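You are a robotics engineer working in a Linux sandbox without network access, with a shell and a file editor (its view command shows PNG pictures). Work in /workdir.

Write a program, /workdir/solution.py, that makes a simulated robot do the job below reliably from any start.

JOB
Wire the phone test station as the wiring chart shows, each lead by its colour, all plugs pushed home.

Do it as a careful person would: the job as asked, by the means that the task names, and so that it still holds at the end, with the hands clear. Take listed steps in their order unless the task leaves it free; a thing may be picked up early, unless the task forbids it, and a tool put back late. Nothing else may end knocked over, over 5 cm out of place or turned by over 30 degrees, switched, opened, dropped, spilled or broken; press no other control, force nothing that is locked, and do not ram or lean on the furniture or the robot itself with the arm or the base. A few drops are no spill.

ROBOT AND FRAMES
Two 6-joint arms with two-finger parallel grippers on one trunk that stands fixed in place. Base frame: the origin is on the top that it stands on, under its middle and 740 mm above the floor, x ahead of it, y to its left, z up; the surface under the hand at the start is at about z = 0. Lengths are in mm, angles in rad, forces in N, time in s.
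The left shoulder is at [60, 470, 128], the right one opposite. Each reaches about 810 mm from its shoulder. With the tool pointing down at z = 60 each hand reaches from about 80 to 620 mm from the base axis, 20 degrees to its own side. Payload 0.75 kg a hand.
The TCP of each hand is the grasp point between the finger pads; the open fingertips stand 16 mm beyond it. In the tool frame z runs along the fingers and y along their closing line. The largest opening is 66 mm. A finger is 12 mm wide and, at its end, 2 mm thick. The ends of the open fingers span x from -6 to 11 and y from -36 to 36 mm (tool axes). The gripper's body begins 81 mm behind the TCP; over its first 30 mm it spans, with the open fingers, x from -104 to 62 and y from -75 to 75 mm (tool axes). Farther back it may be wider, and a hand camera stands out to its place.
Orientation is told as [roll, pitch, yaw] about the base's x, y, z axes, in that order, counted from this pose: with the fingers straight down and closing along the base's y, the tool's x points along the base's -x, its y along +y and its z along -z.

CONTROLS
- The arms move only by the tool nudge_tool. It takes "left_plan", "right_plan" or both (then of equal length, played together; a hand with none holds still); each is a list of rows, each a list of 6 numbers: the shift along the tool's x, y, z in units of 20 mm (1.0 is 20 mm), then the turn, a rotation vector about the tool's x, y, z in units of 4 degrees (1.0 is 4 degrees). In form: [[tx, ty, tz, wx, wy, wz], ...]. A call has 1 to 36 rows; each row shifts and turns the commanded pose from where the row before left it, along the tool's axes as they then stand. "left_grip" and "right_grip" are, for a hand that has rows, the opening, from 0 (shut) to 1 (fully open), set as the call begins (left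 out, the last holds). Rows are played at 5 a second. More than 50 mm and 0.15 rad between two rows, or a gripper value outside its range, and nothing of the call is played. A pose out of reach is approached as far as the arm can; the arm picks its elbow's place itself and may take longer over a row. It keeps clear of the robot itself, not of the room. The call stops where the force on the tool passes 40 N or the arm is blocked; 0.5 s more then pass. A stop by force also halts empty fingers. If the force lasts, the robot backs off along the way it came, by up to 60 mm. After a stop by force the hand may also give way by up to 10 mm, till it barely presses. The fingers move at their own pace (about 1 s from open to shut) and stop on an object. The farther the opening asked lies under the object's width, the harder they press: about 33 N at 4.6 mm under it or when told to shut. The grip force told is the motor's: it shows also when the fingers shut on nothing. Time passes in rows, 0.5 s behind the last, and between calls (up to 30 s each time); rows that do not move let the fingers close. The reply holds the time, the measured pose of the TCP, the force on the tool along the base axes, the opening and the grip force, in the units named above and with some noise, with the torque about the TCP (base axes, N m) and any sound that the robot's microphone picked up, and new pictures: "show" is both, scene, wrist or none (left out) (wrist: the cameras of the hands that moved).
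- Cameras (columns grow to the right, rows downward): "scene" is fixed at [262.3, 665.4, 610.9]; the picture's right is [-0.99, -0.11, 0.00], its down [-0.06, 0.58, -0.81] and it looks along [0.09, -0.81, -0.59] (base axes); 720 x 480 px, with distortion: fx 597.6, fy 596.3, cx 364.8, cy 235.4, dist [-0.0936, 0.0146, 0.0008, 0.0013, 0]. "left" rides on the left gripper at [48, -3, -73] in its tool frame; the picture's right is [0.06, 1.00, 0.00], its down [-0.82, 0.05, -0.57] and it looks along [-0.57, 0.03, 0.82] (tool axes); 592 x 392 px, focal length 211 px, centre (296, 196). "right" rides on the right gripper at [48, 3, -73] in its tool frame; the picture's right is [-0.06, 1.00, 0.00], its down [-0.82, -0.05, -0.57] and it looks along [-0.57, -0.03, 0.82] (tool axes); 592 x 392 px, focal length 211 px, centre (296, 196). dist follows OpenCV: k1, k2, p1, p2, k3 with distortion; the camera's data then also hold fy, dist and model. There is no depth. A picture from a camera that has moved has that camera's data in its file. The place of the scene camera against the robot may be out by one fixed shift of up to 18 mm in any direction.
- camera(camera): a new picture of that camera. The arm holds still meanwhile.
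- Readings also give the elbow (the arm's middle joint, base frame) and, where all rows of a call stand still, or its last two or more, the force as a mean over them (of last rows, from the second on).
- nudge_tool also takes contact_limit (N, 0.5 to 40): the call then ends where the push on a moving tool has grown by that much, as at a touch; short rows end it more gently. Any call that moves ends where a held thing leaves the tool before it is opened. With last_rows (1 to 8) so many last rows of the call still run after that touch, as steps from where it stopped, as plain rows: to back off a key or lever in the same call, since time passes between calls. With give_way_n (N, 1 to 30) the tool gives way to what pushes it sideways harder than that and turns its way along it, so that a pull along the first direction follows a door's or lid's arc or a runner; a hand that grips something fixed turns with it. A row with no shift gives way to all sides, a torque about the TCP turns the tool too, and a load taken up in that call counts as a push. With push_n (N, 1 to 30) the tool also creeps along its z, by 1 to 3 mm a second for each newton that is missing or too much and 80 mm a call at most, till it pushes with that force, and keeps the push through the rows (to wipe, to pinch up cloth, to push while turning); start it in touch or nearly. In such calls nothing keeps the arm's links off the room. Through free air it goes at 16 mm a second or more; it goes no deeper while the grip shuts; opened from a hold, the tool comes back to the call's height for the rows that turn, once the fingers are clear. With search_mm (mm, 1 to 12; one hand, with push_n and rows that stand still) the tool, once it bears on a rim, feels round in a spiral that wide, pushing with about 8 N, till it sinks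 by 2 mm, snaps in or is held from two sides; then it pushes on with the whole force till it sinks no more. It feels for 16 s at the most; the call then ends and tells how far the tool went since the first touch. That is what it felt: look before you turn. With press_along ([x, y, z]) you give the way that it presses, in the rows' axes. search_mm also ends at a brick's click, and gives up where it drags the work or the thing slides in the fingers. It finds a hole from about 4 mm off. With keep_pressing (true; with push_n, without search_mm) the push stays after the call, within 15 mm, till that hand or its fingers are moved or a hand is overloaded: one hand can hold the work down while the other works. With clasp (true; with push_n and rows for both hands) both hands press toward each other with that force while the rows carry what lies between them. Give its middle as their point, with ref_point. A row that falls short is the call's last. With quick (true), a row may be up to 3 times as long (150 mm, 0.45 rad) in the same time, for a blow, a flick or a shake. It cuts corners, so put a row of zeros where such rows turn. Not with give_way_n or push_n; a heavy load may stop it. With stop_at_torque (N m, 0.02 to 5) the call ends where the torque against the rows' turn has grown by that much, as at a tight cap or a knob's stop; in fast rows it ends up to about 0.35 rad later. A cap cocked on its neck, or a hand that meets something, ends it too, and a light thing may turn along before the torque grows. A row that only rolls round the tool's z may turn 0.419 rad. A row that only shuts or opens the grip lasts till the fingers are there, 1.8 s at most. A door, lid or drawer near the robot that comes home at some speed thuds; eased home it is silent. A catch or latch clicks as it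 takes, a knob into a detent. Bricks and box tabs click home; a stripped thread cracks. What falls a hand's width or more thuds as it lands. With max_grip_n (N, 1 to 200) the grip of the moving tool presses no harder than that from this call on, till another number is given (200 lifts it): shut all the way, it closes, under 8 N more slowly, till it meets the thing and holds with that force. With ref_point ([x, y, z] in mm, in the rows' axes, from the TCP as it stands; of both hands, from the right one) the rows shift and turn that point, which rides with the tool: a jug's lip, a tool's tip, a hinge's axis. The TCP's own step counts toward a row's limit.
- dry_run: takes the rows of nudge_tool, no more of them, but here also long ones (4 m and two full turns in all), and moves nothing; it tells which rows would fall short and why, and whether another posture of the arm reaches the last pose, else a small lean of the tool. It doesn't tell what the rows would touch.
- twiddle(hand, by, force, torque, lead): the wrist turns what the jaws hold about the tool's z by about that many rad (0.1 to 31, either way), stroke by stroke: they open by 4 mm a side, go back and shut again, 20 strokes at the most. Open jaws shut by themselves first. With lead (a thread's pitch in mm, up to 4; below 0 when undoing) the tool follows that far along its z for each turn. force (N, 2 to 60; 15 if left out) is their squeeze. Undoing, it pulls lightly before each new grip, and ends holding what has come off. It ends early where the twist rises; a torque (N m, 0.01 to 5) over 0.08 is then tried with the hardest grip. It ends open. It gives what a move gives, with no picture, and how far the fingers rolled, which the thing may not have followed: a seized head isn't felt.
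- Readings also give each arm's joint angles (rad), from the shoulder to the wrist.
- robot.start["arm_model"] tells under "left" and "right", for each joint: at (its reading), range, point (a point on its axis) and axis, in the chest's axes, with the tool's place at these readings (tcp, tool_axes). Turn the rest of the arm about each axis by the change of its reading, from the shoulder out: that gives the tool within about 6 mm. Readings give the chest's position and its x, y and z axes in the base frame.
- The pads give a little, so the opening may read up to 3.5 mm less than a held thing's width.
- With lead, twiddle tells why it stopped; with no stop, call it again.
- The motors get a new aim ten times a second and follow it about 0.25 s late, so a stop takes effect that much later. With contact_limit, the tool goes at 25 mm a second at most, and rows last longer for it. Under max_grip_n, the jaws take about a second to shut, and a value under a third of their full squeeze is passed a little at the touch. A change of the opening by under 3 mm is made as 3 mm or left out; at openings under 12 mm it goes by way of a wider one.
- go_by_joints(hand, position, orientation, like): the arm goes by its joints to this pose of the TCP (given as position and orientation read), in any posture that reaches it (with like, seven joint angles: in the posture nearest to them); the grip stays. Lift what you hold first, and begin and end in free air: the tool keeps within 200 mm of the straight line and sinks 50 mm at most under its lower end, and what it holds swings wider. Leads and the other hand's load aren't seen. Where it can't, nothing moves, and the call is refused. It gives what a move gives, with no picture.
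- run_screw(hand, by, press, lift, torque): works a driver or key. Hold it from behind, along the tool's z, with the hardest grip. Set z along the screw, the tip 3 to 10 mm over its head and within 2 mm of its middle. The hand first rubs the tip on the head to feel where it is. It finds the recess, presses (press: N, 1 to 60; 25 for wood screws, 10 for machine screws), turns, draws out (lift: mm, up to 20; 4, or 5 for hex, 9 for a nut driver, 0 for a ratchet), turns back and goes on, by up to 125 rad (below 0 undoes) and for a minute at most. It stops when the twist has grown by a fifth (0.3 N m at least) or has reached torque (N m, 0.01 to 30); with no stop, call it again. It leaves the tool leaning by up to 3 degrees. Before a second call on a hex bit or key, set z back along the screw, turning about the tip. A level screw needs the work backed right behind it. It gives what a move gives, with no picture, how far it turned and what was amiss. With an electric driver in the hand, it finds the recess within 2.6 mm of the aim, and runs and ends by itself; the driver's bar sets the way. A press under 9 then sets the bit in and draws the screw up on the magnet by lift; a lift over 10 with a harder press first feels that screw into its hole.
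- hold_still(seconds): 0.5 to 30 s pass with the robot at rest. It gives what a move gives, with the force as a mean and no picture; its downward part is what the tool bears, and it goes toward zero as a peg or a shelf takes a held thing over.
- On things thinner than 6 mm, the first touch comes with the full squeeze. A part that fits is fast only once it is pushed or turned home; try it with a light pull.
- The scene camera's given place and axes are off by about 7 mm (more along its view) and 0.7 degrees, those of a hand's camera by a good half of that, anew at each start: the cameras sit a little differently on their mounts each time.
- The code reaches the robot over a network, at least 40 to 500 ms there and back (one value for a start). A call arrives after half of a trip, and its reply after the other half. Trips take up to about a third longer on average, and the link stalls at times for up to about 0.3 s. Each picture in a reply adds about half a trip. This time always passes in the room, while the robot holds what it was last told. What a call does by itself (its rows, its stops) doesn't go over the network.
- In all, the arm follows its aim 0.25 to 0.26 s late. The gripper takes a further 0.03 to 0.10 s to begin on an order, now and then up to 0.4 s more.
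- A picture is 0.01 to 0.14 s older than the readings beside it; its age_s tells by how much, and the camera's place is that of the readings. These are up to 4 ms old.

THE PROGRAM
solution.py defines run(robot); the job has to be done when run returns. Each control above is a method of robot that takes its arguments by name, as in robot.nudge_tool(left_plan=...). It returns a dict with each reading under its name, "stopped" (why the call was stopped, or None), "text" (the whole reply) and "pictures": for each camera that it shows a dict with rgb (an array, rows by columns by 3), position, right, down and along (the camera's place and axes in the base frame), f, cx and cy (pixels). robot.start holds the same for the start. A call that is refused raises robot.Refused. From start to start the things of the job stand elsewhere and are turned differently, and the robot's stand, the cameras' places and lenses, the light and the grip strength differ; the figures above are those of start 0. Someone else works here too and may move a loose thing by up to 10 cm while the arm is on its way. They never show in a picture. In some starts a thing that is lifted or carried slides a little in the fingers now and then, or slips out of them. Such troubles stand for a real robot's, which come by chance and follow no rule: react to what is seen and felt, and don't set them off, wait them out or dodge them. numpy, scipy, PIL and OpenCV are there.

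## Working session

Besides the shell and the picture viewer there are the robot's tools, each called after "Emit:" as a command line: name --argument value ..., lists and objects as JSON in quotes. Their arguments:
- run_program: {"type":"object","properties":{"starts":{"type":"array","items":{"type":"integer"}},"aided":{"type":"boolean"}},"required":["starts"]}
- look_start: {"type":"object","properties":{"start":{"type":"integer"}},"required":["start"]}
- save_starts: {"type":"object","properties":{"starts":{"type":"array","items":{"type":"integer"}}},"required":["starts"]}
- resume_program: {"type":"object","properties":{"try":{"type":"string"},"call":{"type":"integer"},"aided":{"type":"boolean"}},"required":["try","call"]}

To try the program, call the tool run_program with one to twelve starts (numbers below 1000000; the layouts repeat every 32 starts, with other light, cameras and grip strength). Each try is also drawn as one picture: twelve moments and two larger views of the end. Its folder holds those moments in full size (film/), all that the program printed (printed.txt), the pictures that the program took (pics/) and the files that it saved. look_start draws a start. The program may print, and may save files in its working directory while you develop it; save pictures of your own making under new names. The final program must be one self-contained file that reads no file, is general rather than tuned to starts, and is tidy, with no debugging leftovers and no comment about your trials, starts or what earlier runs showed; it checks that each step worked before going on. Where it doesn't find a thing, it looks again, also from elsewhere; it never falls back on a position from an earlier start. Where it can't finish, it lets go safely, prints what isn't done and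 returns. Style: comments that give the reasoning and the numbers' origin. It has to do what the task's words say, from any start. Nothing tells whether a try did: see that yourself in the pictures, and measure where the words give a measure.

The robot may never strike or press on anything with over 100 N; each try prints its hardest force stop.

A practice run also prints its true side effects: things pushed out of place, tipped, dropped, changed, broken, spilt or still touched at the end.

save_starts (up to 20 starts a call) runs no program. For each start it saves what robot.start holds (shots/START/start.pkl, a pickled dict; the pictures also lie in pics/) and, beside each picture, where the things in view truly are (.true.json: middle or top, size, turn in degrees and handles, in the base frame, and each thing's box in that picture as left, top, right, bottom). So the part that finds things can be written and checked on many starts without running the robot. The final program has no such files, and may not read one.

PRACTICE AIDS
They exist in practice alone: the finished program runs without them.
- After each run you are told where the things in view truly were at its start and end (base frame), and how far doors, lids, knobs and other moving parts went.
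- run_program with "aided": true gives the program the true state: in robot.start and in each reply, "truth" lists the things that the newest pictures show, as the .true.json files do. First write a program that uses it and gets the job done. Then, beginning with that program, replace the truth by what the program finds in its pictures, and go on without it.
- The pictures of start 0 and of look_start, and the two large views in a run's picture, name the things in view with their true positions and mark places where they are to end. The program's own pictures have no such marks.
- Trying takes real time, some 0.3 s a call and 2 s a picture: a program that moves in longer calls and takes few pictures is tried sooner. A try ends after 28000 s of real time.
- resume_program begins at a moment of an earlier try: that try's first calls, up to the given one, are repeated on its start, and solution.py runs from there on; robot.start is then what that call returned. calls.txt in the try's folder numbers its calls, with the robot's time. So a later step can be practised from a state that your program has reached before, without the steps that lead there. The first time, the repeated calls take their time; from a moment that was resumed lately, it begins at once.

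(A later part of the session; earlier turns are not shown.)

```bash
cd /workdir && cat src/e_plugs.py src/f_sockets.py
```

```text
# ---------------------------------------------------------------- plugs and cables

RELIEF, CABLE = 10.0, 3.5       # the strain relief's length and the cable's thickness


class Kind:
    """A size of plug. Its frame: the middle of the body's front, x along the nose, z up."""

    def __init__(self, name, length, width, height, nose, nose_size):
        self.name, self.length, self.width, self.height, self.nose = name, length, width, height, nose
        self.low, self.high = np.array([-length, -width / 2, -height / 2]), np.array([0, width / 2, height / 2])
        # Corner points of the body, less its rounding, and of the strain relief.
        ring = np.array([[0, np.cos(a), np.sin(a)] for a in np.arange(12) * np.pi / 6])
        self.parts = [np.vstack([lattice(*zip(self.low + cut, self.high - cut)) for cut in 0.8 * (1 - np.eye(3))]),
                      np.vstack([3.25 * ring - length * X, 2.25 * ring - (length + RELIEF) * X])]
        self.nose_corners = lattice((0, nose), *[(-half, half) for half in np.array(nose_size) / 2])

    def edges(self, colour):
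        """The body's edges and those of the strain relief, which tapers from 6.5 to 4.5 mm."""
        parts = [box_edges(self.low, self.high, 1.2, colour, (8, 6, 2))]
        for back, radius in ((3, 2.95), (5, 2.75), (7, 2.55), (9, 2.35)):
            spot = (-self.length - back, 0, 0)
            parts += [edge(spot, spot, a, b, radius, colour, 1) for a in (Y, -Y) for b in (Z, -Z)]
        return np.vstack(parts)


WIDE, NARROW = Kind("wide", 24, 16.5, 9, 9, (12, 4.5)), Kind("narrow", 23, 12, 8, 7, (8.3, 2.6))
LEADS = {"yellow": YELLOW, "black": DARK, "red": RED, "blue": BLUE}
PLUG_EDGES = {(colour, kind): kind.edges(LEADS[colour]) for colour in LEADS for kind in (WIDE, NARROW)}


class Plug:
    def __init__(self, colour, kind, pose, merit=1.0):
        self.colour, self.kind, self.pose, self.merit = colour, kind, pose, merit

    @property
    def middle(self):
        return apply(self.pose, (-self.kind.length / 2, 0, 0))

    @property
    def heading(self):
        return np.arctan2(self.pose[1, 0], self.pose[0, 0])

    @property
    def foot(self):
        """A level frame under the body's front."""
        return frame(about_z(self.heading), (*self.pose[:2, 3], self.middle[2] - self.kind.height / 2))

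    def at(self, pose, merit=1.0):
        return Plug(self.colour, self.kind, pose, merit)

    def outline(self, view, pose):
        """The outline at this pose in the camera's frame, less what the plug itself covers."""
        edges, kind = PLUG_EDGES[self.colour, self.kind], self.kind
        rows, points, pixels, normals = view.outline(edges, pose)
        eye = invert(pose)[:3, 3]
        beyond = points + 60 * (points - eye) / np.linalg.norm(points - eye, axis=1)[:, None]
        relief = edges[rows, 9] > 2
        clear = np.where(relief, ~hidden(beyond, eye, kind.low - 0.8, kind.high + 0.8),
                         ~hidden(beyond, eye, np.array([-kind.length - 40, -3.6, -3.6]),
                                 np.array([-kind.length, 3.6, 3.6])))
        return points[clear], pixels[clear], normals[clear]


def likeness(rgb, colour):
    """From 0 to 1, how much each pixel has a lead's colour."""
    red, green, blue = np.moveaxis(rgb, -1, 0)
    top = rgb.max(-1)
    if colour == "black":
        return np.clip((0.68 - top) / 0.3, 0, 1) * np.clip(2 - 5 * (top - rgb.min(-1)) / (top + 0.15), 0, 1)
    lead = {"yellow": np.minimum(red, green) - blue, "red": red - np.maximum(green, blue),
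            "blue": blue - np.maximum(red, green)}[colour]
    return np.clip((lead / (top + 0.15) - 0.08) / 0.27, 0, 1)


def disc(size):
    return cv2.getStructuringElement(cv2.MORPH_ELLIPSE, (size, size))


class Sight:
    """What a picture shows of the leads, given the camera's pose."""

    def __init__(self, view, camera, devices):
        self.view, self.camera, self.into = view, camera, invert(camera)
        self.like = {colour: np.float32(likeness(view.rgb, colour)) for colour in LEADS}
        rays = np.c_[(lattice(*(np.arange(0, n, 2) for n in view.size)) - view.centre) / view.f,
                     np.ones(view.size.prod() // 4)] @ camera[:3, :3].T
        bench = rays[:, 2] < -0.1
        ground = camera[:3, 3] + rays * (camera[2, 3] / np.maximum(-rays[:, 2], 0.1))[:, None]
        for name, pose in devices.items():
            bench &= ~hidden(apply(invert(pose), ground), apply(invert(pose), camera[:3, 3]),
                             DEVICES[name].low * [1, 1, 0] - 3, DEVICES[name].high + 3)
        self.bench = view.free * np.kron(bench.reshape(view.size // 2).T, np.ones((2, 2), np.float32))
        # Shadows and the mat are dark too, but broader than any plug.
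        black = self.like["black"] - cv2.morphologyEx(self.like["black"] * self.bench, cv2.MORPH_OPEN, np.ones((41, 41)))
        self.slim = {colour: like * self.bench for colour, like in {**self.like, "black": black}.items()}
        self.leads = {**self.slim, "black": 2 * self.slim["black"] - 1}

    def pixels(self, points):
        return self.view.project(apply(self.into, points))

    def read(self, image, points):
        return self.view.sample(self.pixels(points), image)

    def foreign(self, colour):
        """Where other leads lie on the bench."""
        others = np.max([like for other, like in self.leads.items() if other != colour], 0)
        return np.uint8((others > 0.5) & (others > self.like[colour]))

    def past_others(self, colour):
        """The picture less what other leads cover, with their blurred rims."""
        return self.view.without(cv2.dilate(cv2.morphologyEx(self.foreign(colour), cv2.MORPH_OPEN, disc(3)), disc(3)))

    def slide(self, view, plug, shifts):
        """Slides the outline by these shifts in the plug's axes, to where it best parts the
        lead's colour from the rest."""
        local, like = self.into @ plug.pose, self.like[plug.colour]
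        points, _, normals = plug.outline(view, local)
        pixels = view.project(apply(local, points + shifts[:, None]))
        step = max(1.3, 1.5 * view.f / max(local[2, 3], 20)) * normals
        contrast = (view.sample(pixels - step, like) - view.sample(pixels + step, like)) * view.sees(pixels)
        score = contrast.sum(1) / max(len(points), 1)
        return plug.at(plug.pose @ shifted(np.eye(4), shifts[score.argmax()]), score.max())

    def fit(self, view, plug, doubt, reaches=(3, 2, 2), first=None):
        """Fits a plug's pose to its edges, beginning at `first`. The rows of `doubt` are the
        ways in which it may be off, in its own axes. The merit is the share of edges that fit."""
        known, start = np.linalg.inv(doubt.T @ doubt), self.into @ plug.pose
        change = np.zeros(6) if first is None else gap(np.eye(4), invert(plug.pose) @ first.pose)
        for reach in reaches:
            points, pixels, normals = plug.outline(view, start @ moved(np.eye(4), change))
            visible = view.sees(pixels)
            if visible.sum() < 6:
                return plug.at(plug.pose, 0.0)
            targets, found = view.find_edges(pixels, normals, np.tile(LEADS[plug.colour], (len(points), 1)), reach, 0.04)
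            for scale in (reach, reach / 2):
                now = start @ moved(np.eye(4), change)
                off, slope = view.misfit(apply(now, points), targets, normals)
                slope = slope @ now[:3, :3]
                slope = np.c_[slope, np.cross(points, slope)]
                weights = found * robust(off, scale) / 0.6 ** 2
                change = change - np.linalg.solve(known + slope.T * weights @ slope, known @ change + slope.T * weights @ off)
        return plug.at(plug.pose @ moved(np.eye(4), change), np.sum(found & (np.abs(off) < 0.9)) / visible.sum())

    def judge(self, view, plug):
        """From 0 to 1: colour inside the outline, none outside it, and a cable that leaves at the back."""
        local, like = self.into @ plug.pose, self.like[plug.colour]
        points, pixels, normals = plug.outline(view, local)
        step = max(1.3, 1.2 * view.f / max(local[2, 3], 20)) * normals
        seen = view.sees(pixels + step)
        if len(seen) == 0 or seen.mean() < 0.35 or self.view.sees(pixels + step).mean() < 0.55:
            return plug.at(plug.pose, 0.0)
        contrast = (view.sample(pixels - step, like) - view.sample(pixels + step, like))[seen].mean()
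        fan = np.radians(np.arange(-40, 41, 8))[:, None, None]
        cable = (-plug.kind.length - RELIEF, 0, -1.5) + np.array([3, 7, 11, 15])[:, None] * (np.sin(fan) * Y - np.cos(fan) * X)
        cable = view.project(apply(local, cable))
        tail = np.where(view.sees(cable), view.sample(cable, like), 0.5).mean(1).max()
        return plug.at(plug.pose, contrast * (0.6 + 0.4 * min(1.0, tail / 0.6)) * (1 + plug.merit) / 2
                       * min(1.0, 0.65 + 0.5 * seen.mean()))

    def find(self, colour):
        """The plugs of one colour that lie on the bench within 300 mm of the camera, best first."""
        view = self.past_others(colour)
        eye, steps = self.camera[:3, 3], np.arange(-270, 270, 1.5)
        grid = lattice(eye[0] + steps, eye[1] + steps, [6]).reshape(len(steps), -1, 3)
        near = np.linalg.norm(grid - eye, axis=-1) < 300
        flat = np.float32(self.read(self.slim[colour], grid) * near)
        covered = self.read(self.view.free - view.free, grid)
        flat = np.maximum(flat, np.minimum(cv2.morphologyEx(flat, cv2.MORPH_CLOSE, disc(9)), covered))
        # A body fills a 7 mm square, which no cable does, but not much of a 45 mm square.
        thick = cv2.GaussianBlur(cv2.erode(flat, np.ones((5, 5))), (0, 0), 3) - cv2.blur(flat, (31, 31)) * 0.6
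        peaks = np.argwhere((thick > 0.05) & (thick >= cv2.dilate(thick, np.ones((15, 15)))))
        shifts, doubt = lattice(np.arange(-8, 8.1, 2), np.arange(-4.5, 4.6, 1.5), [0]), np.diag([5, 5, 0.3, 0.03, 0.02, 0.3])
        plugs = []
        self.dbg = flat, thick, peaks  # DEV
        for i, j in sorted(peaks, key=lambda peak: -thick[tuple(peak)])[:12]:
            trials = []
            for kind in (WIDE, NARROW):
                poses = [frame(about_z(heading), (*grid[i, j, :2], kind.height / 2)) @ along(kind.length / 2)
                         for heading in np.radians(np.arange(0, 360, 10))]
                slid = [self.slide(view, Plug(colour, kind, pose), shifts) for pose in poses]
                best = int(np.argmax([plug.merit for plug in slid]))
                opposite = max((slid[(best + k) % 36] for k in (17, 18, 19)), key=lambda plug: plug.merit)
                trials.append(max((self.judge(view, self.fit(view, plug, doubt)) for plug in (slid[best], opposite)),
                                  key=lambda plug: plug.merit))
            # Where another lead hides one side, the picture doesn't tell the kind, and both are kept.
            plugs += [plug for plug in trials if plug.merit > max(trial.merit for trial in trials) - 0.1]
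        return sorted(plugs, key=lambda plug: -plug.merit)

    def track(self, plug, reach, height):
        """Finds a plug again within `reach` of where it was seen; `height` is the doubt in its z."""
        view, steps = self.past_others(plug.colour), np.arange(-reach, reach + 0.1, 1.0)
        slid = self.slide(view, plug, lattice(steps, steps, [0]))
        return self.judge(view, self.fit(view, slid, np.diag([3, 3, height, 0.05, 0.03, 0.08]), (4, 3, 2, 2)))

    def in_socket(self, plug):
        """Finds a plug that is home at this pose, or stands out from there by up to its nose's length.
        A tug from the side may have left it some 10 degrees askew."""
        view, shifts = self.past_others(plug.colour), lattice(np.arange(-plug.kind.nose - 1, 1.1, 0.5), (-1, 0, 1), [0])
        slid = max((self.slide(view, plug.at(plug.pose @ frame(about_z(yaw), (0, 0, 0))), shifts)
                    for yaw in np.linspace(-0.2, 0.2, 5)), key=lambda plug: plug.merit)
        return self.judge(view, self.fit(view, slid, np.diag([2, 1, 0.2, 0.02, 0.02, 0.05])))

    def share(self, plug):
        """How much of the place of a plug's top has its colour, as far as other leads leave it bare."""
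        kind, view = plug.kind, self.past_others(plug.colour)
        top = lattice(np.arange(-kind.length, -3), np.arange(2, kind.width - 1) - kind.width / 2, [kind.height / 2])
        pixels = self.pixels(apply(plug.pose, top))
        seen = view.sees(pixels)
        return view.sample(pixels, self.like[plug.colour])[seen].mean() if seen.mean() > 0.3 else None

    def between_pads(self, plug):
        """Fits a held plug, first by its silhouette and then by its edges. The pads let it shift
        along them and pitch, and its stiff cable may have lifted its tail by 20 degrees."""
        local, kind = self.into @ plug.pose, plug.kind
        corner = np.int32(self.view.project(apply(local, (-14, 0, 0)))) - 50
        window = np.s_[corner[1]:corner[1] + 100, corner[0]:corner[0] + 100]
        # Black shows only against the bench.
        view = self.past_others(plug.colour).without(1 - self.bench if plug.colour == "black" else 0 * self.bench)
        evidence = ((2 * self.like[plug.colour] - 1) * view.free)[window]
        # The cable goes on where the strain relief ends, so a stripe as wide as it tells nothing.
        stripe = self.view.project(apply(local, lattice((-14, -45), (-2, 2), [0]))) - corner
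        cv2.fillConvexPoly(evidence, cv2.convexHull(np.int32(np.round(stripe))), 0)
        evidence = cv2.resize(evidence, None, fx=4, fy=4)
        # The picture tells only the shift across the line of sight. It is shared out between
        # x and z by how unsure each is, about 2 and 1 mm.
        across = np.cross(apply(invert(plug.pose), self.camera[:3, 3]) + 10 * X, Y)
        across /= np.linalg.norm(across)
        shift = across * [4, 0, 1]
        ways = np.array([np.r_[shift / (shift @ across), 0, 0, 0], np.r_[0, 0, -4, 0, 1, 0] * 0.07])

        def score(change, dark_nose):
            shape = np.zeros(evidence.shape, np.uint8)
            for part, mark in zip([kind.nose_corners, *kind.parts], (2, 1, 1)):
                pixels = self.view.project(apply(local @ moved(np.eye(4), change), part)) - corner
                cv2.fillConvexPoly(shape, cv2.convexHull(np.int32(np.round(4 * pixels + 1.5))), mark)
            total = evidence[shape == 1].sum() + dark_nose * np.maximum(evidence[shape == 2], 0).sum()
            return total / 16 - 2 * np.sum((change[[0, 2, 4]] / [2, 1.2, 0.2]) ** 2)

        doubt, fits = np.vstack([ways, np.diag([0.05, 0.4, 0.05, 0.01, 0.001, 0.015])]), []
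        # The metal nose is bright or dark with what it mirrors, so it may pass for black.
        for dark_nose in {False, plug.colour == "black"}:
            best = max(lattice(np.arange(-7, 7.1), np.arange(-7, 9)) @ ways, key=lambda change: score(change, dark_nose))
            for step in (0.4, 0.15):
                best = max(best + lattice(*[np.arange(-2, 3) * step] * 2) @ ways, key=lambda change: score(change, dark_nose))
            fits.append(self.fit(view, plug.at(plug.pose @ moved(np.eye(4), best)), doubt, (2, 2)))
        return max(fits[::-1], key=lambda plug: plug.merit)

    def trail(self, plug, count=40):
        """Follows the plug's cable over the bench in steps of 4 mm, as far as it shows."""
        own = np.where(self.bench > 0, np.maximum(self.like[plug.colour], 0.4 * self.foreign(plug.colour)), 0.4)
        own = cv2.GaussianBlur(np.float32(own), (0, 0), 1.2)
        paths = np.array([[[*apply(plug.pose, (2 - plug.kind.length - RELIEF, 0, 0))[:2], 2.5]]])
        headings, totals, bends = np.array([plug.heading + np.pi]), np.zeros(1), np.linspace(-0.3, 0.3, 7)
        for _ in range(count):
            headings = (headings[:, None] + bends).ravel()
            paths = np.repeat(paths, len(bends), 0)
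            ends = paths[:, -1] + 4 * np.c_[np.cos(headings), np.sin(headings), 0 * headings]
            totals = (totals[:, None] - 4 * bends ** 2).ravel() + self.read(own, ends)
            order = np.argsort(-totals)
            # Of paths that have come to the same place and heading, only the best goes on.
            _, firsts = np.unique(np.round(np.c_[ends[:, :2] / 0.7, headings / 0.1])[order], axis=0, return_index=True)
            best = order[np.sort(firsts)[:120]]
            paths, headings, totals = np.concatenate([paths, ends[:, None]], 1)[best], headings[best], totals[best]
        lost = np.flatnonzero(np.convolve(self.read(own, paths[0]) < 0.25, np.ones(2), "valid") > 1)
        return paths[0][:max(2, lost[0])] if len(lost) else paths[0]

    def clutter(self, plug=None, trail=None):
        """Where the picture shows any lead, less this plug and the first stretch of its cable."""
        if plug is None:
            return np.float32(np.max(list(self.leads.values()), 0) > 0.5)
        kind, own = plug.kind, np.zeros(self.bench.shape, np.uint8)
        for front, back, half in ((kind.nose + 1.5, 0, kind.width / 2), (1.5, -kind.length - 1.5, kind.width / 2 + 1.5),
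                                  (0, -kind.length - RELIEF - 2, 5)):
            corners = apply(plug.pose, lattice((front, back), (-half, half), (-kind.height / 2, kind.height / 2)))
            cv2.fillConvexPoly(own, cv2.convexHull(np.int32(np.round(self.pixels(corners)))), 1)
        for start, end, depth in zip(trail, trail[1:], apply(self.into, trail)[:, 2]):
            ends = np.int32(np.round(self.pixels(np.array([start, end]))))
            cv2.line(own, *map(tuple, ends.tolist()), 1, int(2 * CABLE * self.view.f / max(depth, 40)) + 1)
        foreign = self.foreign(plug.colour)
        if plug.colour != "black":
            # The plug's own nose and shadow are dark, but they don't reach on beyond it as a black cable does.
            black = np.uint8(self.leads["black"] > 0.5)
            count, labels = cv2.connectedComponents(black)
            stray = np.bincount(labels[(own == 0) & (black > 0)], minlength=count) < 40
            foreign[stray[labels] & (black > 0)] = 0
        return np.float32((foreign > 0) | (self.leads[plug.colour] > 0.5) & (own == 0))


# ---------------------------------------------------------------- sockets

class Socket:
    """A socket 40 mm over the bench. Its frame: the middle of the mouth, x inward, z up."""

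    MOUTHS = {WIDE: (13.6, 6.0), NARROW: (9.5, 3.8)}      # inside a bright rim 0.7 mm wide

    def __init__(self, name, device, offset, kind, proud=0.0):
        self.name, self.kind = name, kind
        self.place = frame(np.eye(3), (-proud, DEVICES[device].place + offset, 40.0))

    def find(self, view, camera, pose, reach=3.0):
        """The pose, shifted on the device's front to where the picture shows rim and hole, or None."""
        grain, margin = 0.2, 2.4
        half = np.array(self.MOUTHS[self.kind]) / 2
        local = invert(camera) @ pose
        cells, spare = np.int32((half + margin) / grain), int(reach / grain)
        y, z = np.meshgrid(*(np.arange(-n - spare, n + spare + 1) * grain for n in cells), indexing="ij")
        pixels = view.project(apply(local, np.stack([0 * y, y, z], -1)))
        patch, covered = view.sample(pixels), np.float32(~view.sees(pixels))
        # The picture is blurred by most of a pixel, which is more along the foreshortened way.
        blur = [0.7 / np.linalg.norm(np.diff(pixels, axis=axis), axis=-1).mean() for axis in (1, 0)]
        inner = np.s_[spare:-spare, spare:-spare]
        hole, outer = (cv2.GaussianBlur(np.float32(np.clip((half[0] + rim - np.abs(y[inner])) / grain + 0.5, 0, 1)
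                                                   * np.clip((half[1] + rim - np.abs(z[inner])) / grain + 0.5, 0, 1)),
                                        (0, 0), blur[0], sigmaY=blur[1]) for rim in (0, 0.7))
        shapes = np.array([hole, outer - hole])
        shapes -= shapes.mean((1, 2), keepdims=True)
        ones = np.ones_like(hole)
        sums = np.array([[cv2.matchTemplate(plane, shape, cv2.TM_CCORR) for plane in cv2.split(patch)] for shape in shapes])
        levels = np.einsum("ab,bcij->acij", np.linalg.inv(np.einsum("aij,bij->ab", shapes, shapes)), sums)
        explained = np.sum(levels * sums, (0, 1))
        total = sum(cv2.matchTemplate(plane ** 2, ones, cv2.TM_CCORR)
                    - cv2.matchTemplate(plane, ones, cv2.TM_CCORR) ** 2 / ones.size for plane in cv2.split(patch))
        score = explained / (total + 1e-4 * ones.size) * (np.sum(levels[1] - levels[0], 0) > 0)
        i, j = np.unravel_index(score.argmax(), score.shape)
        self.score = score[i, j]  # DEV
        if score[i, j] < 0.45 or not (0 < i < 2 * spare and 0 < j < 2 * spare) \
                or cv2.matchTemplate(covered, ones, cv2.TM_CCORR)[i, j] > 0.05 * ones.size:
            return None
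        fine = [0.5 * (a - c) / (a - 2 * b + c) for a, b, c in (score[i - 1:i + 2, j], score[i, j - 1:j + 2])]
        return pose @ shifted(np.eye(4), np.r_[0, np.array([i, j]) - spare + fine] * grain)


SOCKETS = {socket.name: socket for socket in (
    Socket("battery reader LINK", "reader", 0, NARROW),
    Socket("computer READER", "computer", 28, WIDE),
    Socket("computer PHONE", "computer", -28, WIDE),
    Socket("green phone", "green phone", 0, NARROW),
    Socket("pink phone", "pink phone", 0, NARROW),
    Socket("meter OUT", "meter", 24, WIDE),
    Socket("meter IN", "meter", -24, NARROW),
    Socket("charger POWER", "charger", 0, WIDE, 0.8))}
```

```bash
cd /workdir && cat src/g_rig.py src/z_main.py dev.py devx.py sm.py ed.py
```

```text
# ---------------------------------------------------------------- moving and looking

class Setback(Exception):
    """A step didn't work, and may be tried again."""


def heading_of(tool):
    return np.arctan2(-tool[0, 1], tool[1, 1])


class Rig:
    """Both hands, moved by their true poses. Only one at a time is out over the bench."""

    def __init__(self, robot):
        self.robot = robot
        self.hands = [Hand(robot, side) for side in ("left", "right")]
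        self.world = World(self.hands)
        self.busy = None

    def posture(self, hand, pose):
        """The joint readings for a true pose of the tool, or None where the arm can't well take it."""
        wrist, shoulder = apply(pose, (0, 0, -200)), hand.points[1]
        # Upper arm and forearm are 606 mm together, and folded tightly the arm meets its own base.
        # The trunk is a pole of 45 mm radius at the origin.
        reach = wrist[:2] - shoulder[:2]
        nearest = shoulder[:2] + reach * np.clip(-shoulder[:2] @ reach / (reach @ reach), 0, 1)
        if not 190 < np.linalg.norm(wrist - shoulder) < 585 or np.linalg.norm(nearest) < 110:
            return None
        bearing = np.arctan2(reach[1], reach[0])
        roll = (heading_of(pose) - bearing + np.pi) % (2 * np.pi) - np.pi
        q = self.world.reading(hand, pose, np.array([-hand.sign * bearing, 0.2, 1.5, 0, 1.3, hand.sign * roll]))
        if q is None or np.any(q < hand.limits[:, 0] + 0.08) or np.any(q > hand.limits[:, 1] - 0.08) or q[4] < 0.3:
            return None
        return q

    def clear(self, pose, opening):
        """Whether the gripper keeps off the devices and the trunk, and its body off the bench."""
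        points = apply(pose, gripper_points(opening))
        for name, place in self.world.devices().items():
            local = apply(invert(place), points)
            if np.all((local > DEVICES[name].low - 2) & (local < DEVICES[name].high + 2), 1).any():
                return False
        body = gripper_points(opening)[:, 2] < -45
        return np.linalg.norm(points[:, :2], axis=1).min() > 70 and points[body, 2].min() > 10

    def reaches(self, hand, opening, *poses):
        return all(self.posture(hand, pose) is not None and self.clear(pose, opening) for pose in poses)

    def passable(self, hand, poses):
        pose, q = self.world.tool(hand), hand.q
        low, high = hand.limits[:, 0] + 0.03, hand.limits[:, 1] - 0.03
        low[4] = 0.2        # near 0 the wrist's first and last joint line up
        low, high = np.minimum(low, q - 0.02), np.maximum(high, q + 0.02)
        for goal in poses:
            step = gap(pose, goal)
            count = int(max(np.linalg.norm(step[:3]) / 40, np.linalg.norm(step[3:]) / 0.2)) + 1
            for k in range(1, count + 1):
                q = self.world.reading(hand, moved(pose, step * k / count), q)
                if q is None or np.any(q < low) or np.any(q > high):
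                    return False
            pose = goal
        return True

    def go(self, hand, *poses, **options):
        """Moves the tool straight through true poses."""
        if not self.passable(hand, poses):
            raise Setback("the arm can't get there")
        goals, q = [], hand.q
        for pose in poses:
            q = self.world.reading(hand, pose, q)
            goals.append(hand.forward(q)[0])
        hand.move(*goals, **options)
        if hand.halted:
            raise Setback(hand.halted)

    def settle(self, hand, pose, within, **options):
        """Goes to a pose, and again while friction leaves the tool too far to the side of it."""
        for _ in range(3):
            self.go(hand, pose, **options)
            if np.linalg.norm(gap(self.world.tool(hand), pose)[:2]) < within:
                break

    def travel(self, hand, goal, height=110.0, **options):
        """Up, over and down to a pose, turning the way round that the wrist allows."""
        self.call(hand)
        here = self.world.tool(hand)
        ends = [shifted(pose, Z * max(0, height - pose[2, 3])) for pose in (here, goal)]
        spin = (heading_of(goal) - heading_of(here) + np.pi) % (2 * np.pi) - np.pi
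        middle = (ends[0][:3, 3] + ends[1][:3, 3]) / 2
        routes = [[]] + [[frame(tool_axes(heading_of(here) + total / 2, 0.15), middle + Y * hand.sign * aside)]
                         for total in (spin, spin - np.sign(spin) * 2 * np.pi) for aside in (0, 50, 120)]
        for route in routes:
            poses = [ends[0], *route, ends[1], goal]
            if self.passable(hand, poses):
                return self.go(hand, *poses, **options)
        raise Setback("the arm can't get there")

    def call(self, hand):
        """Makes room for a hand: the other one goes to its own side."""
        other = self.busy
        if other not in (None, hand):
            self.travel(other, frame(tool_axes(0, 0.1), (290, 420 * other.sign, 220)), pace=45)
        self.busy = hand

    def view(self, hand):
        if hand.side not in (hand.reply.get("pictures") or {}):
            hand.read(self.robot.camera(camera=hand.side))
        return hand.view()

    def look(self, hand):
        """Brings the map up to date with the hand's picture, and gives what it shows."""
        view = self.view(hand)
        self.world.observe(hand, view)
        return Sight(view, self.world.camera(hand), self.world.devices())

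    def look_down(self, spot, hands):
        """Looks at a spot from as nearly above it as one of these hands can. Where that isn't
        possible, it looks from behind: most cables run that way, so their height misleads least."""
        for asides in ((0, 35), (70, 110, 160)):
            for hand in hands:
                for aside in asides:
                    for lean, ahead in ((-0.3, -15), (-0.55, 30), (-0.1, -45), (0.1, -75), (0.3, -110), (-0.7, 70)):
                        axes, eye = tool_axes(0, lean), np.array([spot[0] + ahead, spot[1] + aside * hand.sign, 180])
                        pose = frame(axes, eye - axes @ hand.mount[:3, 3])
                        if eye[0] < self.world.state[0] - 15 and self.reaches(hand, 66, pose):
                            self.travel(hand, pose, pace=45, grip=66, show="wrist")
                            return self.look(hand)
        return None

    def survey(self):
        """Each hand finds its camera's mount over the bare bench, and then the station."""
        for hand in self.hands[::-1]:
            for x, y in ((190, 170), (170, 100), (220, 260)):
                self.travel(hand, frame(tool_axes(0, -0.35), (x, y * hand.sign, 175)), pace=45, grip=66, show="wrist")
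                if hand.find_mount() > 0.6:
                    break
            for x, y, z, lean in ((260, 130, 290, 0.55), (300, 80, 300, 0.45), (220, 160, 300, 0.6)):
                self.travel(hand, frame(tool_axes(0, lean), (x, y * hand.sign, z)), pace=45, show="wrist")
                if self.world.survey(hand, hand.view()):
                    break
            else:
                raise Setback("the station isn't to be seen")
        return True


def run(robot):
    Job(robot).run()


# ---- development only
import pickle as _pk, time as _tm, traceback as _tb
np.set_printoptions(suppress=True, precision=1, linewidth=220)
_nf = None
def note(*w):
    global _nf
    if _nf is None: _nf = open('notes.txt', 'w')
    print(*w, file=_nf, flush=True)
class _Rec:
    def __init__(s, r):
        s._r = r; s.start = r.start; s.Refused = r.Refused; s._f = open('log.pk', 'wb'); s.n = 0
        s._put('start', {}, r.start)
    def _put(s, n, k, o):
        o = dict(o)
        o['pictures'] = {c: {**p, 'rgb': cv2.imencode('.png', p['rgb'])[1]} for c, p in (o.get('pictures') or {}).items()}
        _pk.dump((n, k, o), s._f); s._f.flush()
    def __getattr__(s, n):
        def f(**k):
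            o = getattr(s._r, n)(**k); s.n += 1; s._put(n, k, o); return o
        return f
_run = run
def run(robot):
    _run(_Rec(robot))
_Job_init = Job.__init__
def _init(self, robot):
    _Job_init(self, robot); robot.__dict__['job'] = self
Job.__init__ = _init
def _state(job):
    simple = lambda o: {k: copy.deepcopy(v) for k, v in o.__dict__.items() if k not in ('robot', 'reply')}
    plug = lambda p: p and (p.colour, p.kind.name, p.pose)
    return dict(world=simple(job.world), hands=[simple(h) for h in job.hands], busy=job.busy and job.busy.side, held=plug(job.held),
                seen=[plug(p) for p in job.seen.values()], home={s.name: c for s, c in job.home.items()},
                places={n: s.place for n, s in SOCKETS.items()})
def _restore(robot, d, reply):
    job = Job.__new__(Job); job.robot = robot; job.hands = []
    for h in d['hands']:
        H = Hand.__new__(Hand); H.__dict__.update(h); H.robot = robot; H.reply = reply; H.__dict__.setdefault("halted", None); job.hands.append(H)
    job.world = World(job.hands); job.world.__dict__.update(d['world'])
    plug = lambda p: p and Plug(p[0], WIDE if p[1] == 'wide' else NARROW, p[2])
    job.busy = {h.side: h for h in job.hands}.get(d['busy']); job.held = plug(d['held']); job.mirages = []; job.chance = np.random.default_rng(0)
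    job.seen = {(p.colour, p.kind): p for p in map(plug, d['seen'])}; job.home = {SOCKETS[n]: c for n, c in d['home'].items()}
    for n, p in d['places'].items(): SOCKETS[n].place = p
    return job
def _getattr(s, n):
    def f(**k):
        # the state as it stands after the last reply was worked in; only the aim is already that of this call
        if 'job' in s.__dict__:
            st = _state(s.job)
            for h, H in zip(st['hands'], s.job.hands):
                h['next_aim'] = h['aim']
                h['aim'] = getattr(H, '_aim0', h['aim']) if H.side + '_plan' in k else h['aim']
            with open('states.pk', 'ab') as g: _pk.dump((s.n, st), g)
        o = getattr(s._r, n)(**k); s.n += 1; s._put(n, k, o); return o
    return f
_Rec.__getattr__ = _getattr
_rows = Arm.rows
def _rows2(self, poses):
    self._aim0 = self.aim
    return _rows(self, poses)
Arm.rows = _rows2


# ---- experiment helpers
def deg(g): return np.r_[g[:3], np.degrees(g[3:])]
def resume(robot, run, n):
    with open(f'/workdir/runs/{run}/states.pk', 'rb') as f:
        while True:
            k, s = _pk.load(f)
            if k == n: break
    robot = _Rec(robot); job = _restore(robot, s, robot.start); robot.__dict__['job'] = job
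    return job
_resume = resume
def resume(robot, run, n):
    job = _resume(robot, run, n)
    for H in job.hands:
        if not hasattr(H, 'sag'): H.sag = H.lag.mean(0); H.adrift = False
    return job
import sys,glob,re,collections
# sm.py RUN [starts]: one line per pick, setbacks, odd inspections
run=int(sys.argv[1])
for d in sorted(glob.glob(f'runs/{run:03d}_start*'),key=lambda d:int(d.split('start')[1])):
    s=d.split('start')[1]
    if len(sys.argv)>2 and s not in sys.argv[2:]: continue
    out=[];pecks=0
    for l in open(d+'/notes.txt'):
        w=l.split()
        if re.match(r'\d+ (yellow|black|red|blue)',l):
            m=re.search(r'crossed (\d+)',l)
            out.append(f"\n {w[0]} {'K' if w[1]=='black' else w[1][0].upper()}>{w[3] if w[3] not in('phone','reader') else w[2]} c{m.group(1)}"+(' P' if 'PARK' in l else ''))
        elif l.startswith('   shift grip'): out.append(' shift' + ('' if '[-10.' in l else '-CABLE'))
        elif l.startswith('   press'): out.append(' +' if 'snap' in l else ' -')
        elif l.startswith('   shut') and not(abs(float(w[2])-15.85)<.5 or abs(float(w[2])-11.4)<.5): out.append(' w'+w[2])
        elif l.startswith('SETBACK'): out.append(' !'+' '.join(w[1:9]))
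        elif l.startswith('inspect'):
            m=re.search(r'(\d\.\d+) (-?\d+\.\d) (-?\d+)',l)
            if float(m.group(1))<.6 or float(m.group(2))>1.4 or abs(int(m.group(3)))>3: out.append('\n I '+' '.join(w[1:2])+' '+(w[3] if w[3] not in('phone','reader') else w[2])+' '+m.group(0))
    t=''.join(out).split('\n')
    print('==',s,'|'.join(t))
def sub(path, old, new, n=1):
    s=open(path).read(); assert s.count(old)==n,(path,old,s.count(old)); open(path,'w').write(s.replace(old,new))
def cut(path,a,b,new):
    s=open(path).read(); assert s.count(a)==1,(a,s.count(a)); i=s.index(a); j=s.index(b,i) if b else len(s); open(path,'w').write(s[:i]+new+s[j:])
a,b,c,d,e,f,g,h=['src/'+x+'.py' for x in 'a_arm b_shapes c_hand d_world e_plugs f_sockets g_rig h_job'.split()]
```

```bash
cd /workdir && sed -n 1,300p src/h_job.py
```

```text
# ---------------------------------------------------------------- the job

# The wiring chart: each lead's wide and narrow end.
WIRING = {"yellow": ("computer READER", "battery reader LINK"),
          "black": ("computer PHONE", "pink phone"),
          "red": ("meter OUT", "green phone"),
          "blue": ("charger POWER", "meter IN")}


class Grip:
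    """How a hand takes a lead. `place` is where the fingertips meet the bench, in the frame of
    the plug's foot: beside the body, or else beside the cable."""

    def __init__(self, hand, lean, kind, place=None):
        self.hand, self.lean, self.on_body = hand, lean, place is None
        self.place = along(-10) if self.on_body else place
        self.width = kind.width if self.on_body else CABLE
        self.opening = self.width + (12 if self.on_body else 9)
        self.shut = None        # the opening once the fingers have hold
        self.shallow = False    # whether they stood on something, and have hold of the plug's top only

    def pose(self, plug, height=0.0):
        """The tool's pose. The tip's lowest corner is 4 mm behind the middle of its edge."""
        axes = tool_axes(0, self.lean)
        return plug.foot @ self.place @ frame(axes, (-4, 0, height) - axes @ (TIP_NEAR * [1, 0, 1]))


def trail_places(plug, trail):
    """Frames along the cable that face the plug, in the frame of its foot."""
    points = apply(invert(plug.foot), trail) * [1, 1, 0]
    return [frame(about_z(np.arctan2(*(ahead - behind)[1::-1])), point)
            for ahead, point, behind in zip(points, points[1:], points[2:])]


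class Job(Rig):
    def __init__(self, robot):
        super().__init__(robot)
        self.seen = {}          # (colour, kind): the plug as last seen lying on the bench
        self.mirages = []       # things that were taken for plugs, and weren't
        self.home = {}          # socket: the colour of the plug that is in it
        self.held = None        # the plug that the busy hand has, in the tool's frame
        self.chance = np.random.default_rng(0)      # so that a second search looks from other places

    def mouth(self, socket):
        return self.world.station @ socket.place

    # ------------------------------------------------------------ finding a plug

    def remember(self, sight, colour):
        """Notes the loose plugs of this colour, and those of leads that haven't been seen yet."""
        eye = sight.camera[:3, 3]
        for lead in WIRING:
            seated = [apply(self.mouth(socket), (-12, 0, 0)) for socket in self.home if self.home[socket] == lead]
            if lead != colour and (seated or (lead, WIDE) in self.seen or (lead, NARROW) in self.seen):
                continue
            for plug in sight.find(lead)[::-1]:
                ray = (plug.middle - eye) / np.linalg.norm(plug.middle - eye)
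                note("      saw", lead, plug.kind.name, plug.middle[:2].round(), round(np.degrees(plug.heading)), round(plug.merit, 2)) if plug.merit > 0.3 else 0
                if plug.merit > 0.42 and all(np.linalg.norm(np.cross(spot - eye, ray)) > 14 for spot in seated) \
                        and all(other.colour != lead or np.linalg.norm(other.middle - plug.middle) > 12 for other in self.mirages):
                    self.seen[lead, plug.kind] = plug

    def nearer_first(self, spot, favourite=None):
        return sorted(self.hands, key=lambda hand: (hand is not favourite, -spot[1] * hand.sign - 40 * (hand is self.busy)))

    def locate(self, colour, socket, near):
        """Looks down on the plug: where it was last seen, or else all over the bench from `near` outward."""
        key = colour, socket.kind
        spots = lattice(np.arange(self.world.state[0] - 80, 100, -120), np.arange(-300, 301, 150), [0])
        spots = sorted(spots + np.r_[self.chance.uniform(-30, 30, 2), 0], key=lambda spot: np.linalg.norm((spot - near) * [1.5, 1, 0]))
        spots.insert(0, near)
        for _ in range(len(spots) + 6):
            hint = self.seen.pop(key, None)
            if hint is None and not spots:
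                break
            spot = spots.pop(0) if hint is None else hint.middle
            grip = hint and self.direct_grip(hint, socket)
            sight = self.look_down(spot, self.nearer_first(spot, grip and grip.hand))
            if sight:
                note("   look", self.robot.n, self.busy.side, spot[:2].round(), self.world.fit)
                self.remember(sight, colour)
                if key in self.seen and np.linalg.norm((self.seen[key].middle - spot) * [0.6, 1, 0]) < 35:
                    return sight, self.seen.pop(key)
        return None, None

    # ------------------------------------------------------------ choosing a grip

    def can_hold(self, grip, plug, heights=(0, 55)):
        return self.reaches(grip.hand, grip.opening, *(grip.pose(plug, height) for height in heights)) \
            and not any(self.brushes(grip, plug, self.mouth(socket)) for socket in self.home)

    def brushes(self, grip, plug, mouth):
        """Whether the fingers, which widen upward, would meet another plug that is home in this
        mouth, or the stiff first stretch of its cable."""
        if not 15 < np.linalg.norm(mouth[:3, 3] - plug.pose[:3, 3]) < 250:
            return False
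        points = apply(mouth, np.vstack([lattice((-2, -12, -24), (-8, 8), [0]), lattice((-33, -42, -50), [0], [-2])]))
        x, y, z = np.vstack([apply(invert(grip.pose(plug, height)), points) for height in (0, 12, 24, 36)]).T
        up = TIP_NEAR[2] - z
        return np.any((up > -4) & (-2 - 0.33 * up < x) & (x < 14 + 0.25 * up) & (np.abs(y) < grip.opening / 2 + 4 + 0.47 * up))

    def direct_grip(self, plug, socket):
        """A grip with which one hand can both pick the plug up and push it in. At these leans
        the fingers stay clear of the device's front, and the camera sees the socket."""
        seated = plug.at(self.mouth(socket))
        for hand in sorted(self.hands, key=lambda hand: -seated.middle[1] * hand.sign):
            for lean in (0.5, 0.6, 0.7, 0.38, 0.25):
                grip = Grip(hand, lean, plug.kind)
                if self.can_hold(grip, plug) and self.can_hold(grip, seated, (0, 40)):
                    return grip
        return None

    def crossed(self, sight, clutter, place, back, front, half):
        """About how many mm2 of other cables lie on or hang over a rectangle of the bench.
        Plugged leads sag from the sockets' height to the bench within some 150 mm."""
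        top = np.interp(self.world.state[0] - place[0, 3], (50, 170), (42, 10))
        spots = lattice(np.arange(back, front + 0.1), np.arange(-half, half + 0.1), np.arange(2, top, 4))
        return np.mean(sight.read(clutter, apply(place, spots))) * (front - back) * 2 * half

    def shifting_grip(self, sight, clutter, plug, trail, toward, shun):
        """The grip that other cables hinder least. `shun` are places that failed. One on the cable
        is the last resort, as it twists the lead."""
        options = []
        for place in [None] + trail_places(plug, trail)[1:]:
            grip = Grip(None, 0, plug.kind, place)
            spot = plug.foot @ grip.place
            cost = self.crossed(sight, clutter, spot, -8, 9, grip.opening / 2 + 1.5) \
                + 0.2 * self.crossed(sight, clutter, spot, -14, 14, grip.opening / 2 + 7) \
                + 0.1 * np.linalg.norm(grip.place[:2, 3]) + 80 * sum(np.linalg.norm(spot[:2, 3] - old) < 14 for old in shun)
            options.append((cost + (0 if grip.on_body else 110), place))
        hands = sorted(self.hands, key=lambda hand: -(plug.middle[1] + toward / 2) * hand.sign)
        for cost, place in sorted(options, key=lambda option: option[0]):
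            for hand in hands:
                for lean in (0.3, 0.1, 0.5, -0.1) if place is None else (0.05, 0.25, -0.15, 0.45):
                    grip = Grip(hand, lean, plug.kind, place)
                    if self.can_hold(grip, plug):
                        note("   shift grip", hand.side, lean, grip.place[:2, 3].round(), round(cost, 1), len(trail))
                        return grip
        raise Setback("no hand can take the lead where it lies")

    def free_spot(self, sight, grip, plug, socket, limit):
        """Where to lay the plug down, clear of cables, so that it can be taken to its socket.
        If this hand can reach that far, it is to the right of `limit`."""
        mouth = self.mouth(socket)[:3, 3]
        spots = lattice(mouth[0] - np.arange(70, 260, 15), np.arange(-435, 391, 15), (0, -0.4, 0.4, -0.8, 0.8))
        costs = (np.linalg.norm(spots[:, :2] - plug.pose[:2, 3], axis=1) + 50 * np.abs(spots[:, 2])
                 + np.linalg.norm(spots[:, :2] - (mouth - 110 * X)[:2], axis=1)) / 2
        costs += 2 * np.clip(spots[:, 1] - limit + 30, 0, 30) + 1e4 * (spots[:, 1] > limit)
        for other in (SOCKETS[name] for name in WIRING[plug.colour] if name != socket.name):
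            apart = spots[:, :2] - self.mouth(other)[:2, 3]
            if other in self.home:
                # The cable is 380 mm long, and needs some of that to bend.
                costs += 1e6 * (np.linalg.norm(apart, axis=1) > 250)
            else:
                # Before that socket the lead's other end is going to hang.
                costs += 150 * (np.abs(apart[:, 1]) < 45)
        spots, costs = spots[costs < 1e6], costs[costs < 1e6]
        places = [plug.at(frame(about_z(heading), (x, y, plug.kind.height / 2))) for x, y, heading in spots]

        def best(costs):
            stopgap = None
            for k in np.argsort(costs):
                if stopgap and costs[k] > 1e4 and stopgap.pose[1, 3] <= limit:
                    break
                if self.can_hold(grip, places[k]):
                    # The plug won't come to rest quite where it is put.
                    if all(self.direct_grip(places[k].at(shifted(places[k].pose, Y * aside)), socket) for aside in (-15, 15)):
                        return places[k]
                    stopgap = stopgap or places[k]
            if stopgap is None:
                raise Setback("there is no room to lay the plug down")
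            return stopgap

        spot = best(costs)
        if np.linalg.norm(spot.middle - plug.middle) > 60 and not self.held:
            sight = self.look_down(spot.middle, [grip.hand]) or sight
        area = lattice(np.arange(-54, 22, 3), np.arange(-33, 34, 3), [5])
        weights = np.minimum(1, np.exp((14 - np.hypot(area[:, 1], np.maximum(np.abs(area[:, 0] + 12) - 14, 0))) / 8))
        points = np.array([apply(place.pose, area * [1, 1, 0]) for place in places])
        doubt = np.where(np.linalg.norm(points - sight.camera[:3, 3], axis=-1) < 290,
                         0.15 * (1 - sight.read(sight.bench, points)), 0.15)
        return best(costs + 10 * (sight.read(sight.clutter(), points) + doubt) @ weights)

    # ------------------------------------------------------------ picking up and laying down

    def take(self, grip, plug):
        """Shuts the fingers on a lead that lies on the bench or hangs in a socket."""
        hand = grip.hand
        self.travel(hand, grip.pose(plug, 55), pace=40, grip=66, show="wrist")
        sight = self.look(hand)
        before = plug  # DEV
        plug = sight.track(plug, 14, 0.3)
        note("   hover", self.robot.n, round(plug.merit, 2), gap(before.pose, plug.pose) * [1, 1, 1, 57, 57, 57], self.world.fit)
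        if plug.merit < 0.3:
            raise Setback("the plug isn't where it was")
        if not grip.on_body:
            places = trail_places(plug, sight.trail(plug)) + [shifted(grip.place, 8 * Z)]
            nearest = min(places, key=lambda place: np.linalg.norm(place[:3, 3] - grip.place[:3, 3]))
            grip.place = frame(grip.place[:3, :3], nearest[:3, 3] * [1, 1, 0])

        # The fingers go down shut and open low, which pushes aside the cables that hang nearby.
        self.go(hand, *[grip.pose(plug, 52)] * 4, grip=2)
        self.go(hand, grip.pose(plug, 17 if grip.on_body else 10), pace=12)
        self.check_way(hand)
        hand.play([hand.aim] * 3, grip=grip.opening, show="wrist" if grip.on_body else "none")
        self.check_way(hand)
        if grip.on_body:
            before = plug  # DEV
            plug = self.look(hand).track(plug, 6, 1.0)
            note("   close", self.robot.n, round(plug.merit, 2), gap(before.pose, plug.pose) * [1, 1, 1, 57, 57, 57])
            if plug.merit < 0.25:
                raise Setback("the plug isn't between the fingers")
        self.settle(hand, grip.pose(plug, 12 if grip.on_body else 7), 2.0, pace=12)

        # The fingertips are set on the bench, so that they reach as far down the sides as they can;
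        # but lightly, or they couldn't slide shut.
        goal, lying = grip.pose(plug), plug.foot[2, 3] < 20
        self.go(hand, grip.pose(plug, -0.5), pace=6, free=False)
        for _ in range(4 * lying):
            high = self.world.tool(hand)[2, 3] - goal[2, 3]
            note("   down", gap(goal, self.world.tool(hand))[:3], hand.force)
            if hand.force[2] > 2.5 or high < -1.5:
                break
            hand.play([shifted(hand.aim, -Z * np.clip(high, 0.7, 2))] * 3)
        if hand.force[2] > 8:
            hand.play([hand.pressing(hand.aim, hand.force * (1 - 5 / hand.force[2]))] * 3)
        hand.play([hand.aim] * 5, grip=0)
        note("   shut", self.robot.n, hand.opening, gap(goal, self.world.tool(hand))[:3], hand.force)
        if grip.on_body and hand.opening < 1:
            self.mirages.append(plug)
        # The opening tells a plug, even one that is tilted or on its side, from a cable, and from a plug with one beside it.
        low, high = (plug.kind.height - 2, plug.kind.width + 1.5) if grip.on_body else (0.8, CABLE + 0.6)
        if hand.halted or not low < hand.opening < high:
            raise Setback(f"the fingers are {hand.opening} mm apart on a thing {grip.width} mm wide")
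        grip.shut = hand.opening
        # The pads centre the plug between them. Along them, it sits as far off as the hand has ended.
        level = plug.foot @ shifted(np.eye(4), Z * plug.kind.height / 2)
        ahead, _, high = (invert(level) @ self.world.tool(hand) - invert(level) @ goal)[:3, 3]
        self.held = plug.at(invert(goal) @ level @ shifted(np.eye(4), (-ahead, 0, -max(high, 0) if lying else -high)))
        grip.shallow = high > 3.5

    def lift(self, grip, pull):
        """Draws what is held back by `pull`, from under other cables, and lifts it."""
        hand = grip.hand
        here = self.world.tool(hand)
        back = -about_z(heading_of(here))[:, 0]
        while pull > 8 and not self.reaches(hand, 0, shifted(here, pull * back + 10 * Z)):
            pull *= 0.8
        self.go(hand, shifted(here, 4 * Z), shifted(here, pull * back + 12 * Z), shifted(here, pull * back + 55 * Z),
                pace=15, show="wrist" if grip.on_body else "none")
        self.check_grip(grip)
        if grip.on_body:
            self.check_free(grip)

    def pull_for(self, sight, clutter, grip, plug):
        """How far to draw a lead back before lifting it: till the nose is out from under other
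        cables, but not so far that the fingers drag a plugged lead along and pull it out."""
        kind, spot = plug.kind, plug.foot @ grip.place
        if grip.on_body and self.crossed(sight, clutter, plug.foot, -8, kind.nose, kind.width / 2) < 5:
            return 6
        wanted = np.linalg.norm(grip.place[:2, 3]) + kind.nose + 6
        for pull in np.arange(24, wanted, 6):
            if self.crossed(sight, clutter, spot, 6 - pull, 12 - pull, grip.width / 2 + 6) > 6:
                return pull
        return wanted

    def check_way(self, hand):
        """In free air the force reads up to 5 N."""
        if np.linalg.norm(hand.force) > 7:
            raise Setback("something is in the fingers' way")

    def check_grip(self, grip):
        if grip.hand.opening < max(0.8, grip.shut - 2.5):
            raise Setback("the plug has slipped out of the fingers")

    def askew(self, grip):
        """Whether the pads fail to lie flat on the plug's sides. They give by some 0.6 mm."""
        return abs(grip.hand.opening + 0.6 - grip.width) > 0.7

    def check_free(self, grip):
        """A cable that has come up between the fingers lies on the plug's top."""
        sight, kind = Sight(self.view(grip.hand), self.world.camera(grip.hand), {}), self.held.kind
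        top = lattice(np.arange(2 - kind.length, -1), np.arange(1.5, kind.width - 1) - kind.width / 2, [kind.height / 2])
        top = apply(self.world.tool(grip.hand) @ self.held.pose, top)
        top = top[sight.view.sees(sight.pixels(top))]
        share = np.mean(sight.read(np.float32(sight.foreign(self.held.colour)), top)) if len(top) else 0.0
        note("   free", self.robot.n, len(top), round(share, 2))
        if share > 0.2:
            raise Setback("another cable lies on the plug")

    def let_go(self, hand):
        self.held = None
        hand.play([hand.aim] * 3, grip=min(hand.opening + 12, 66))
        here = self.world.tool(hand)
        self.go(hand, shifted(here, 45 * Z - 10 * here[:3, 2]), pace=15)

    def lay_down(self, grip, spot):
        hand, goal = grip.hand, spot.pose @ invert(self.held.pose)
```

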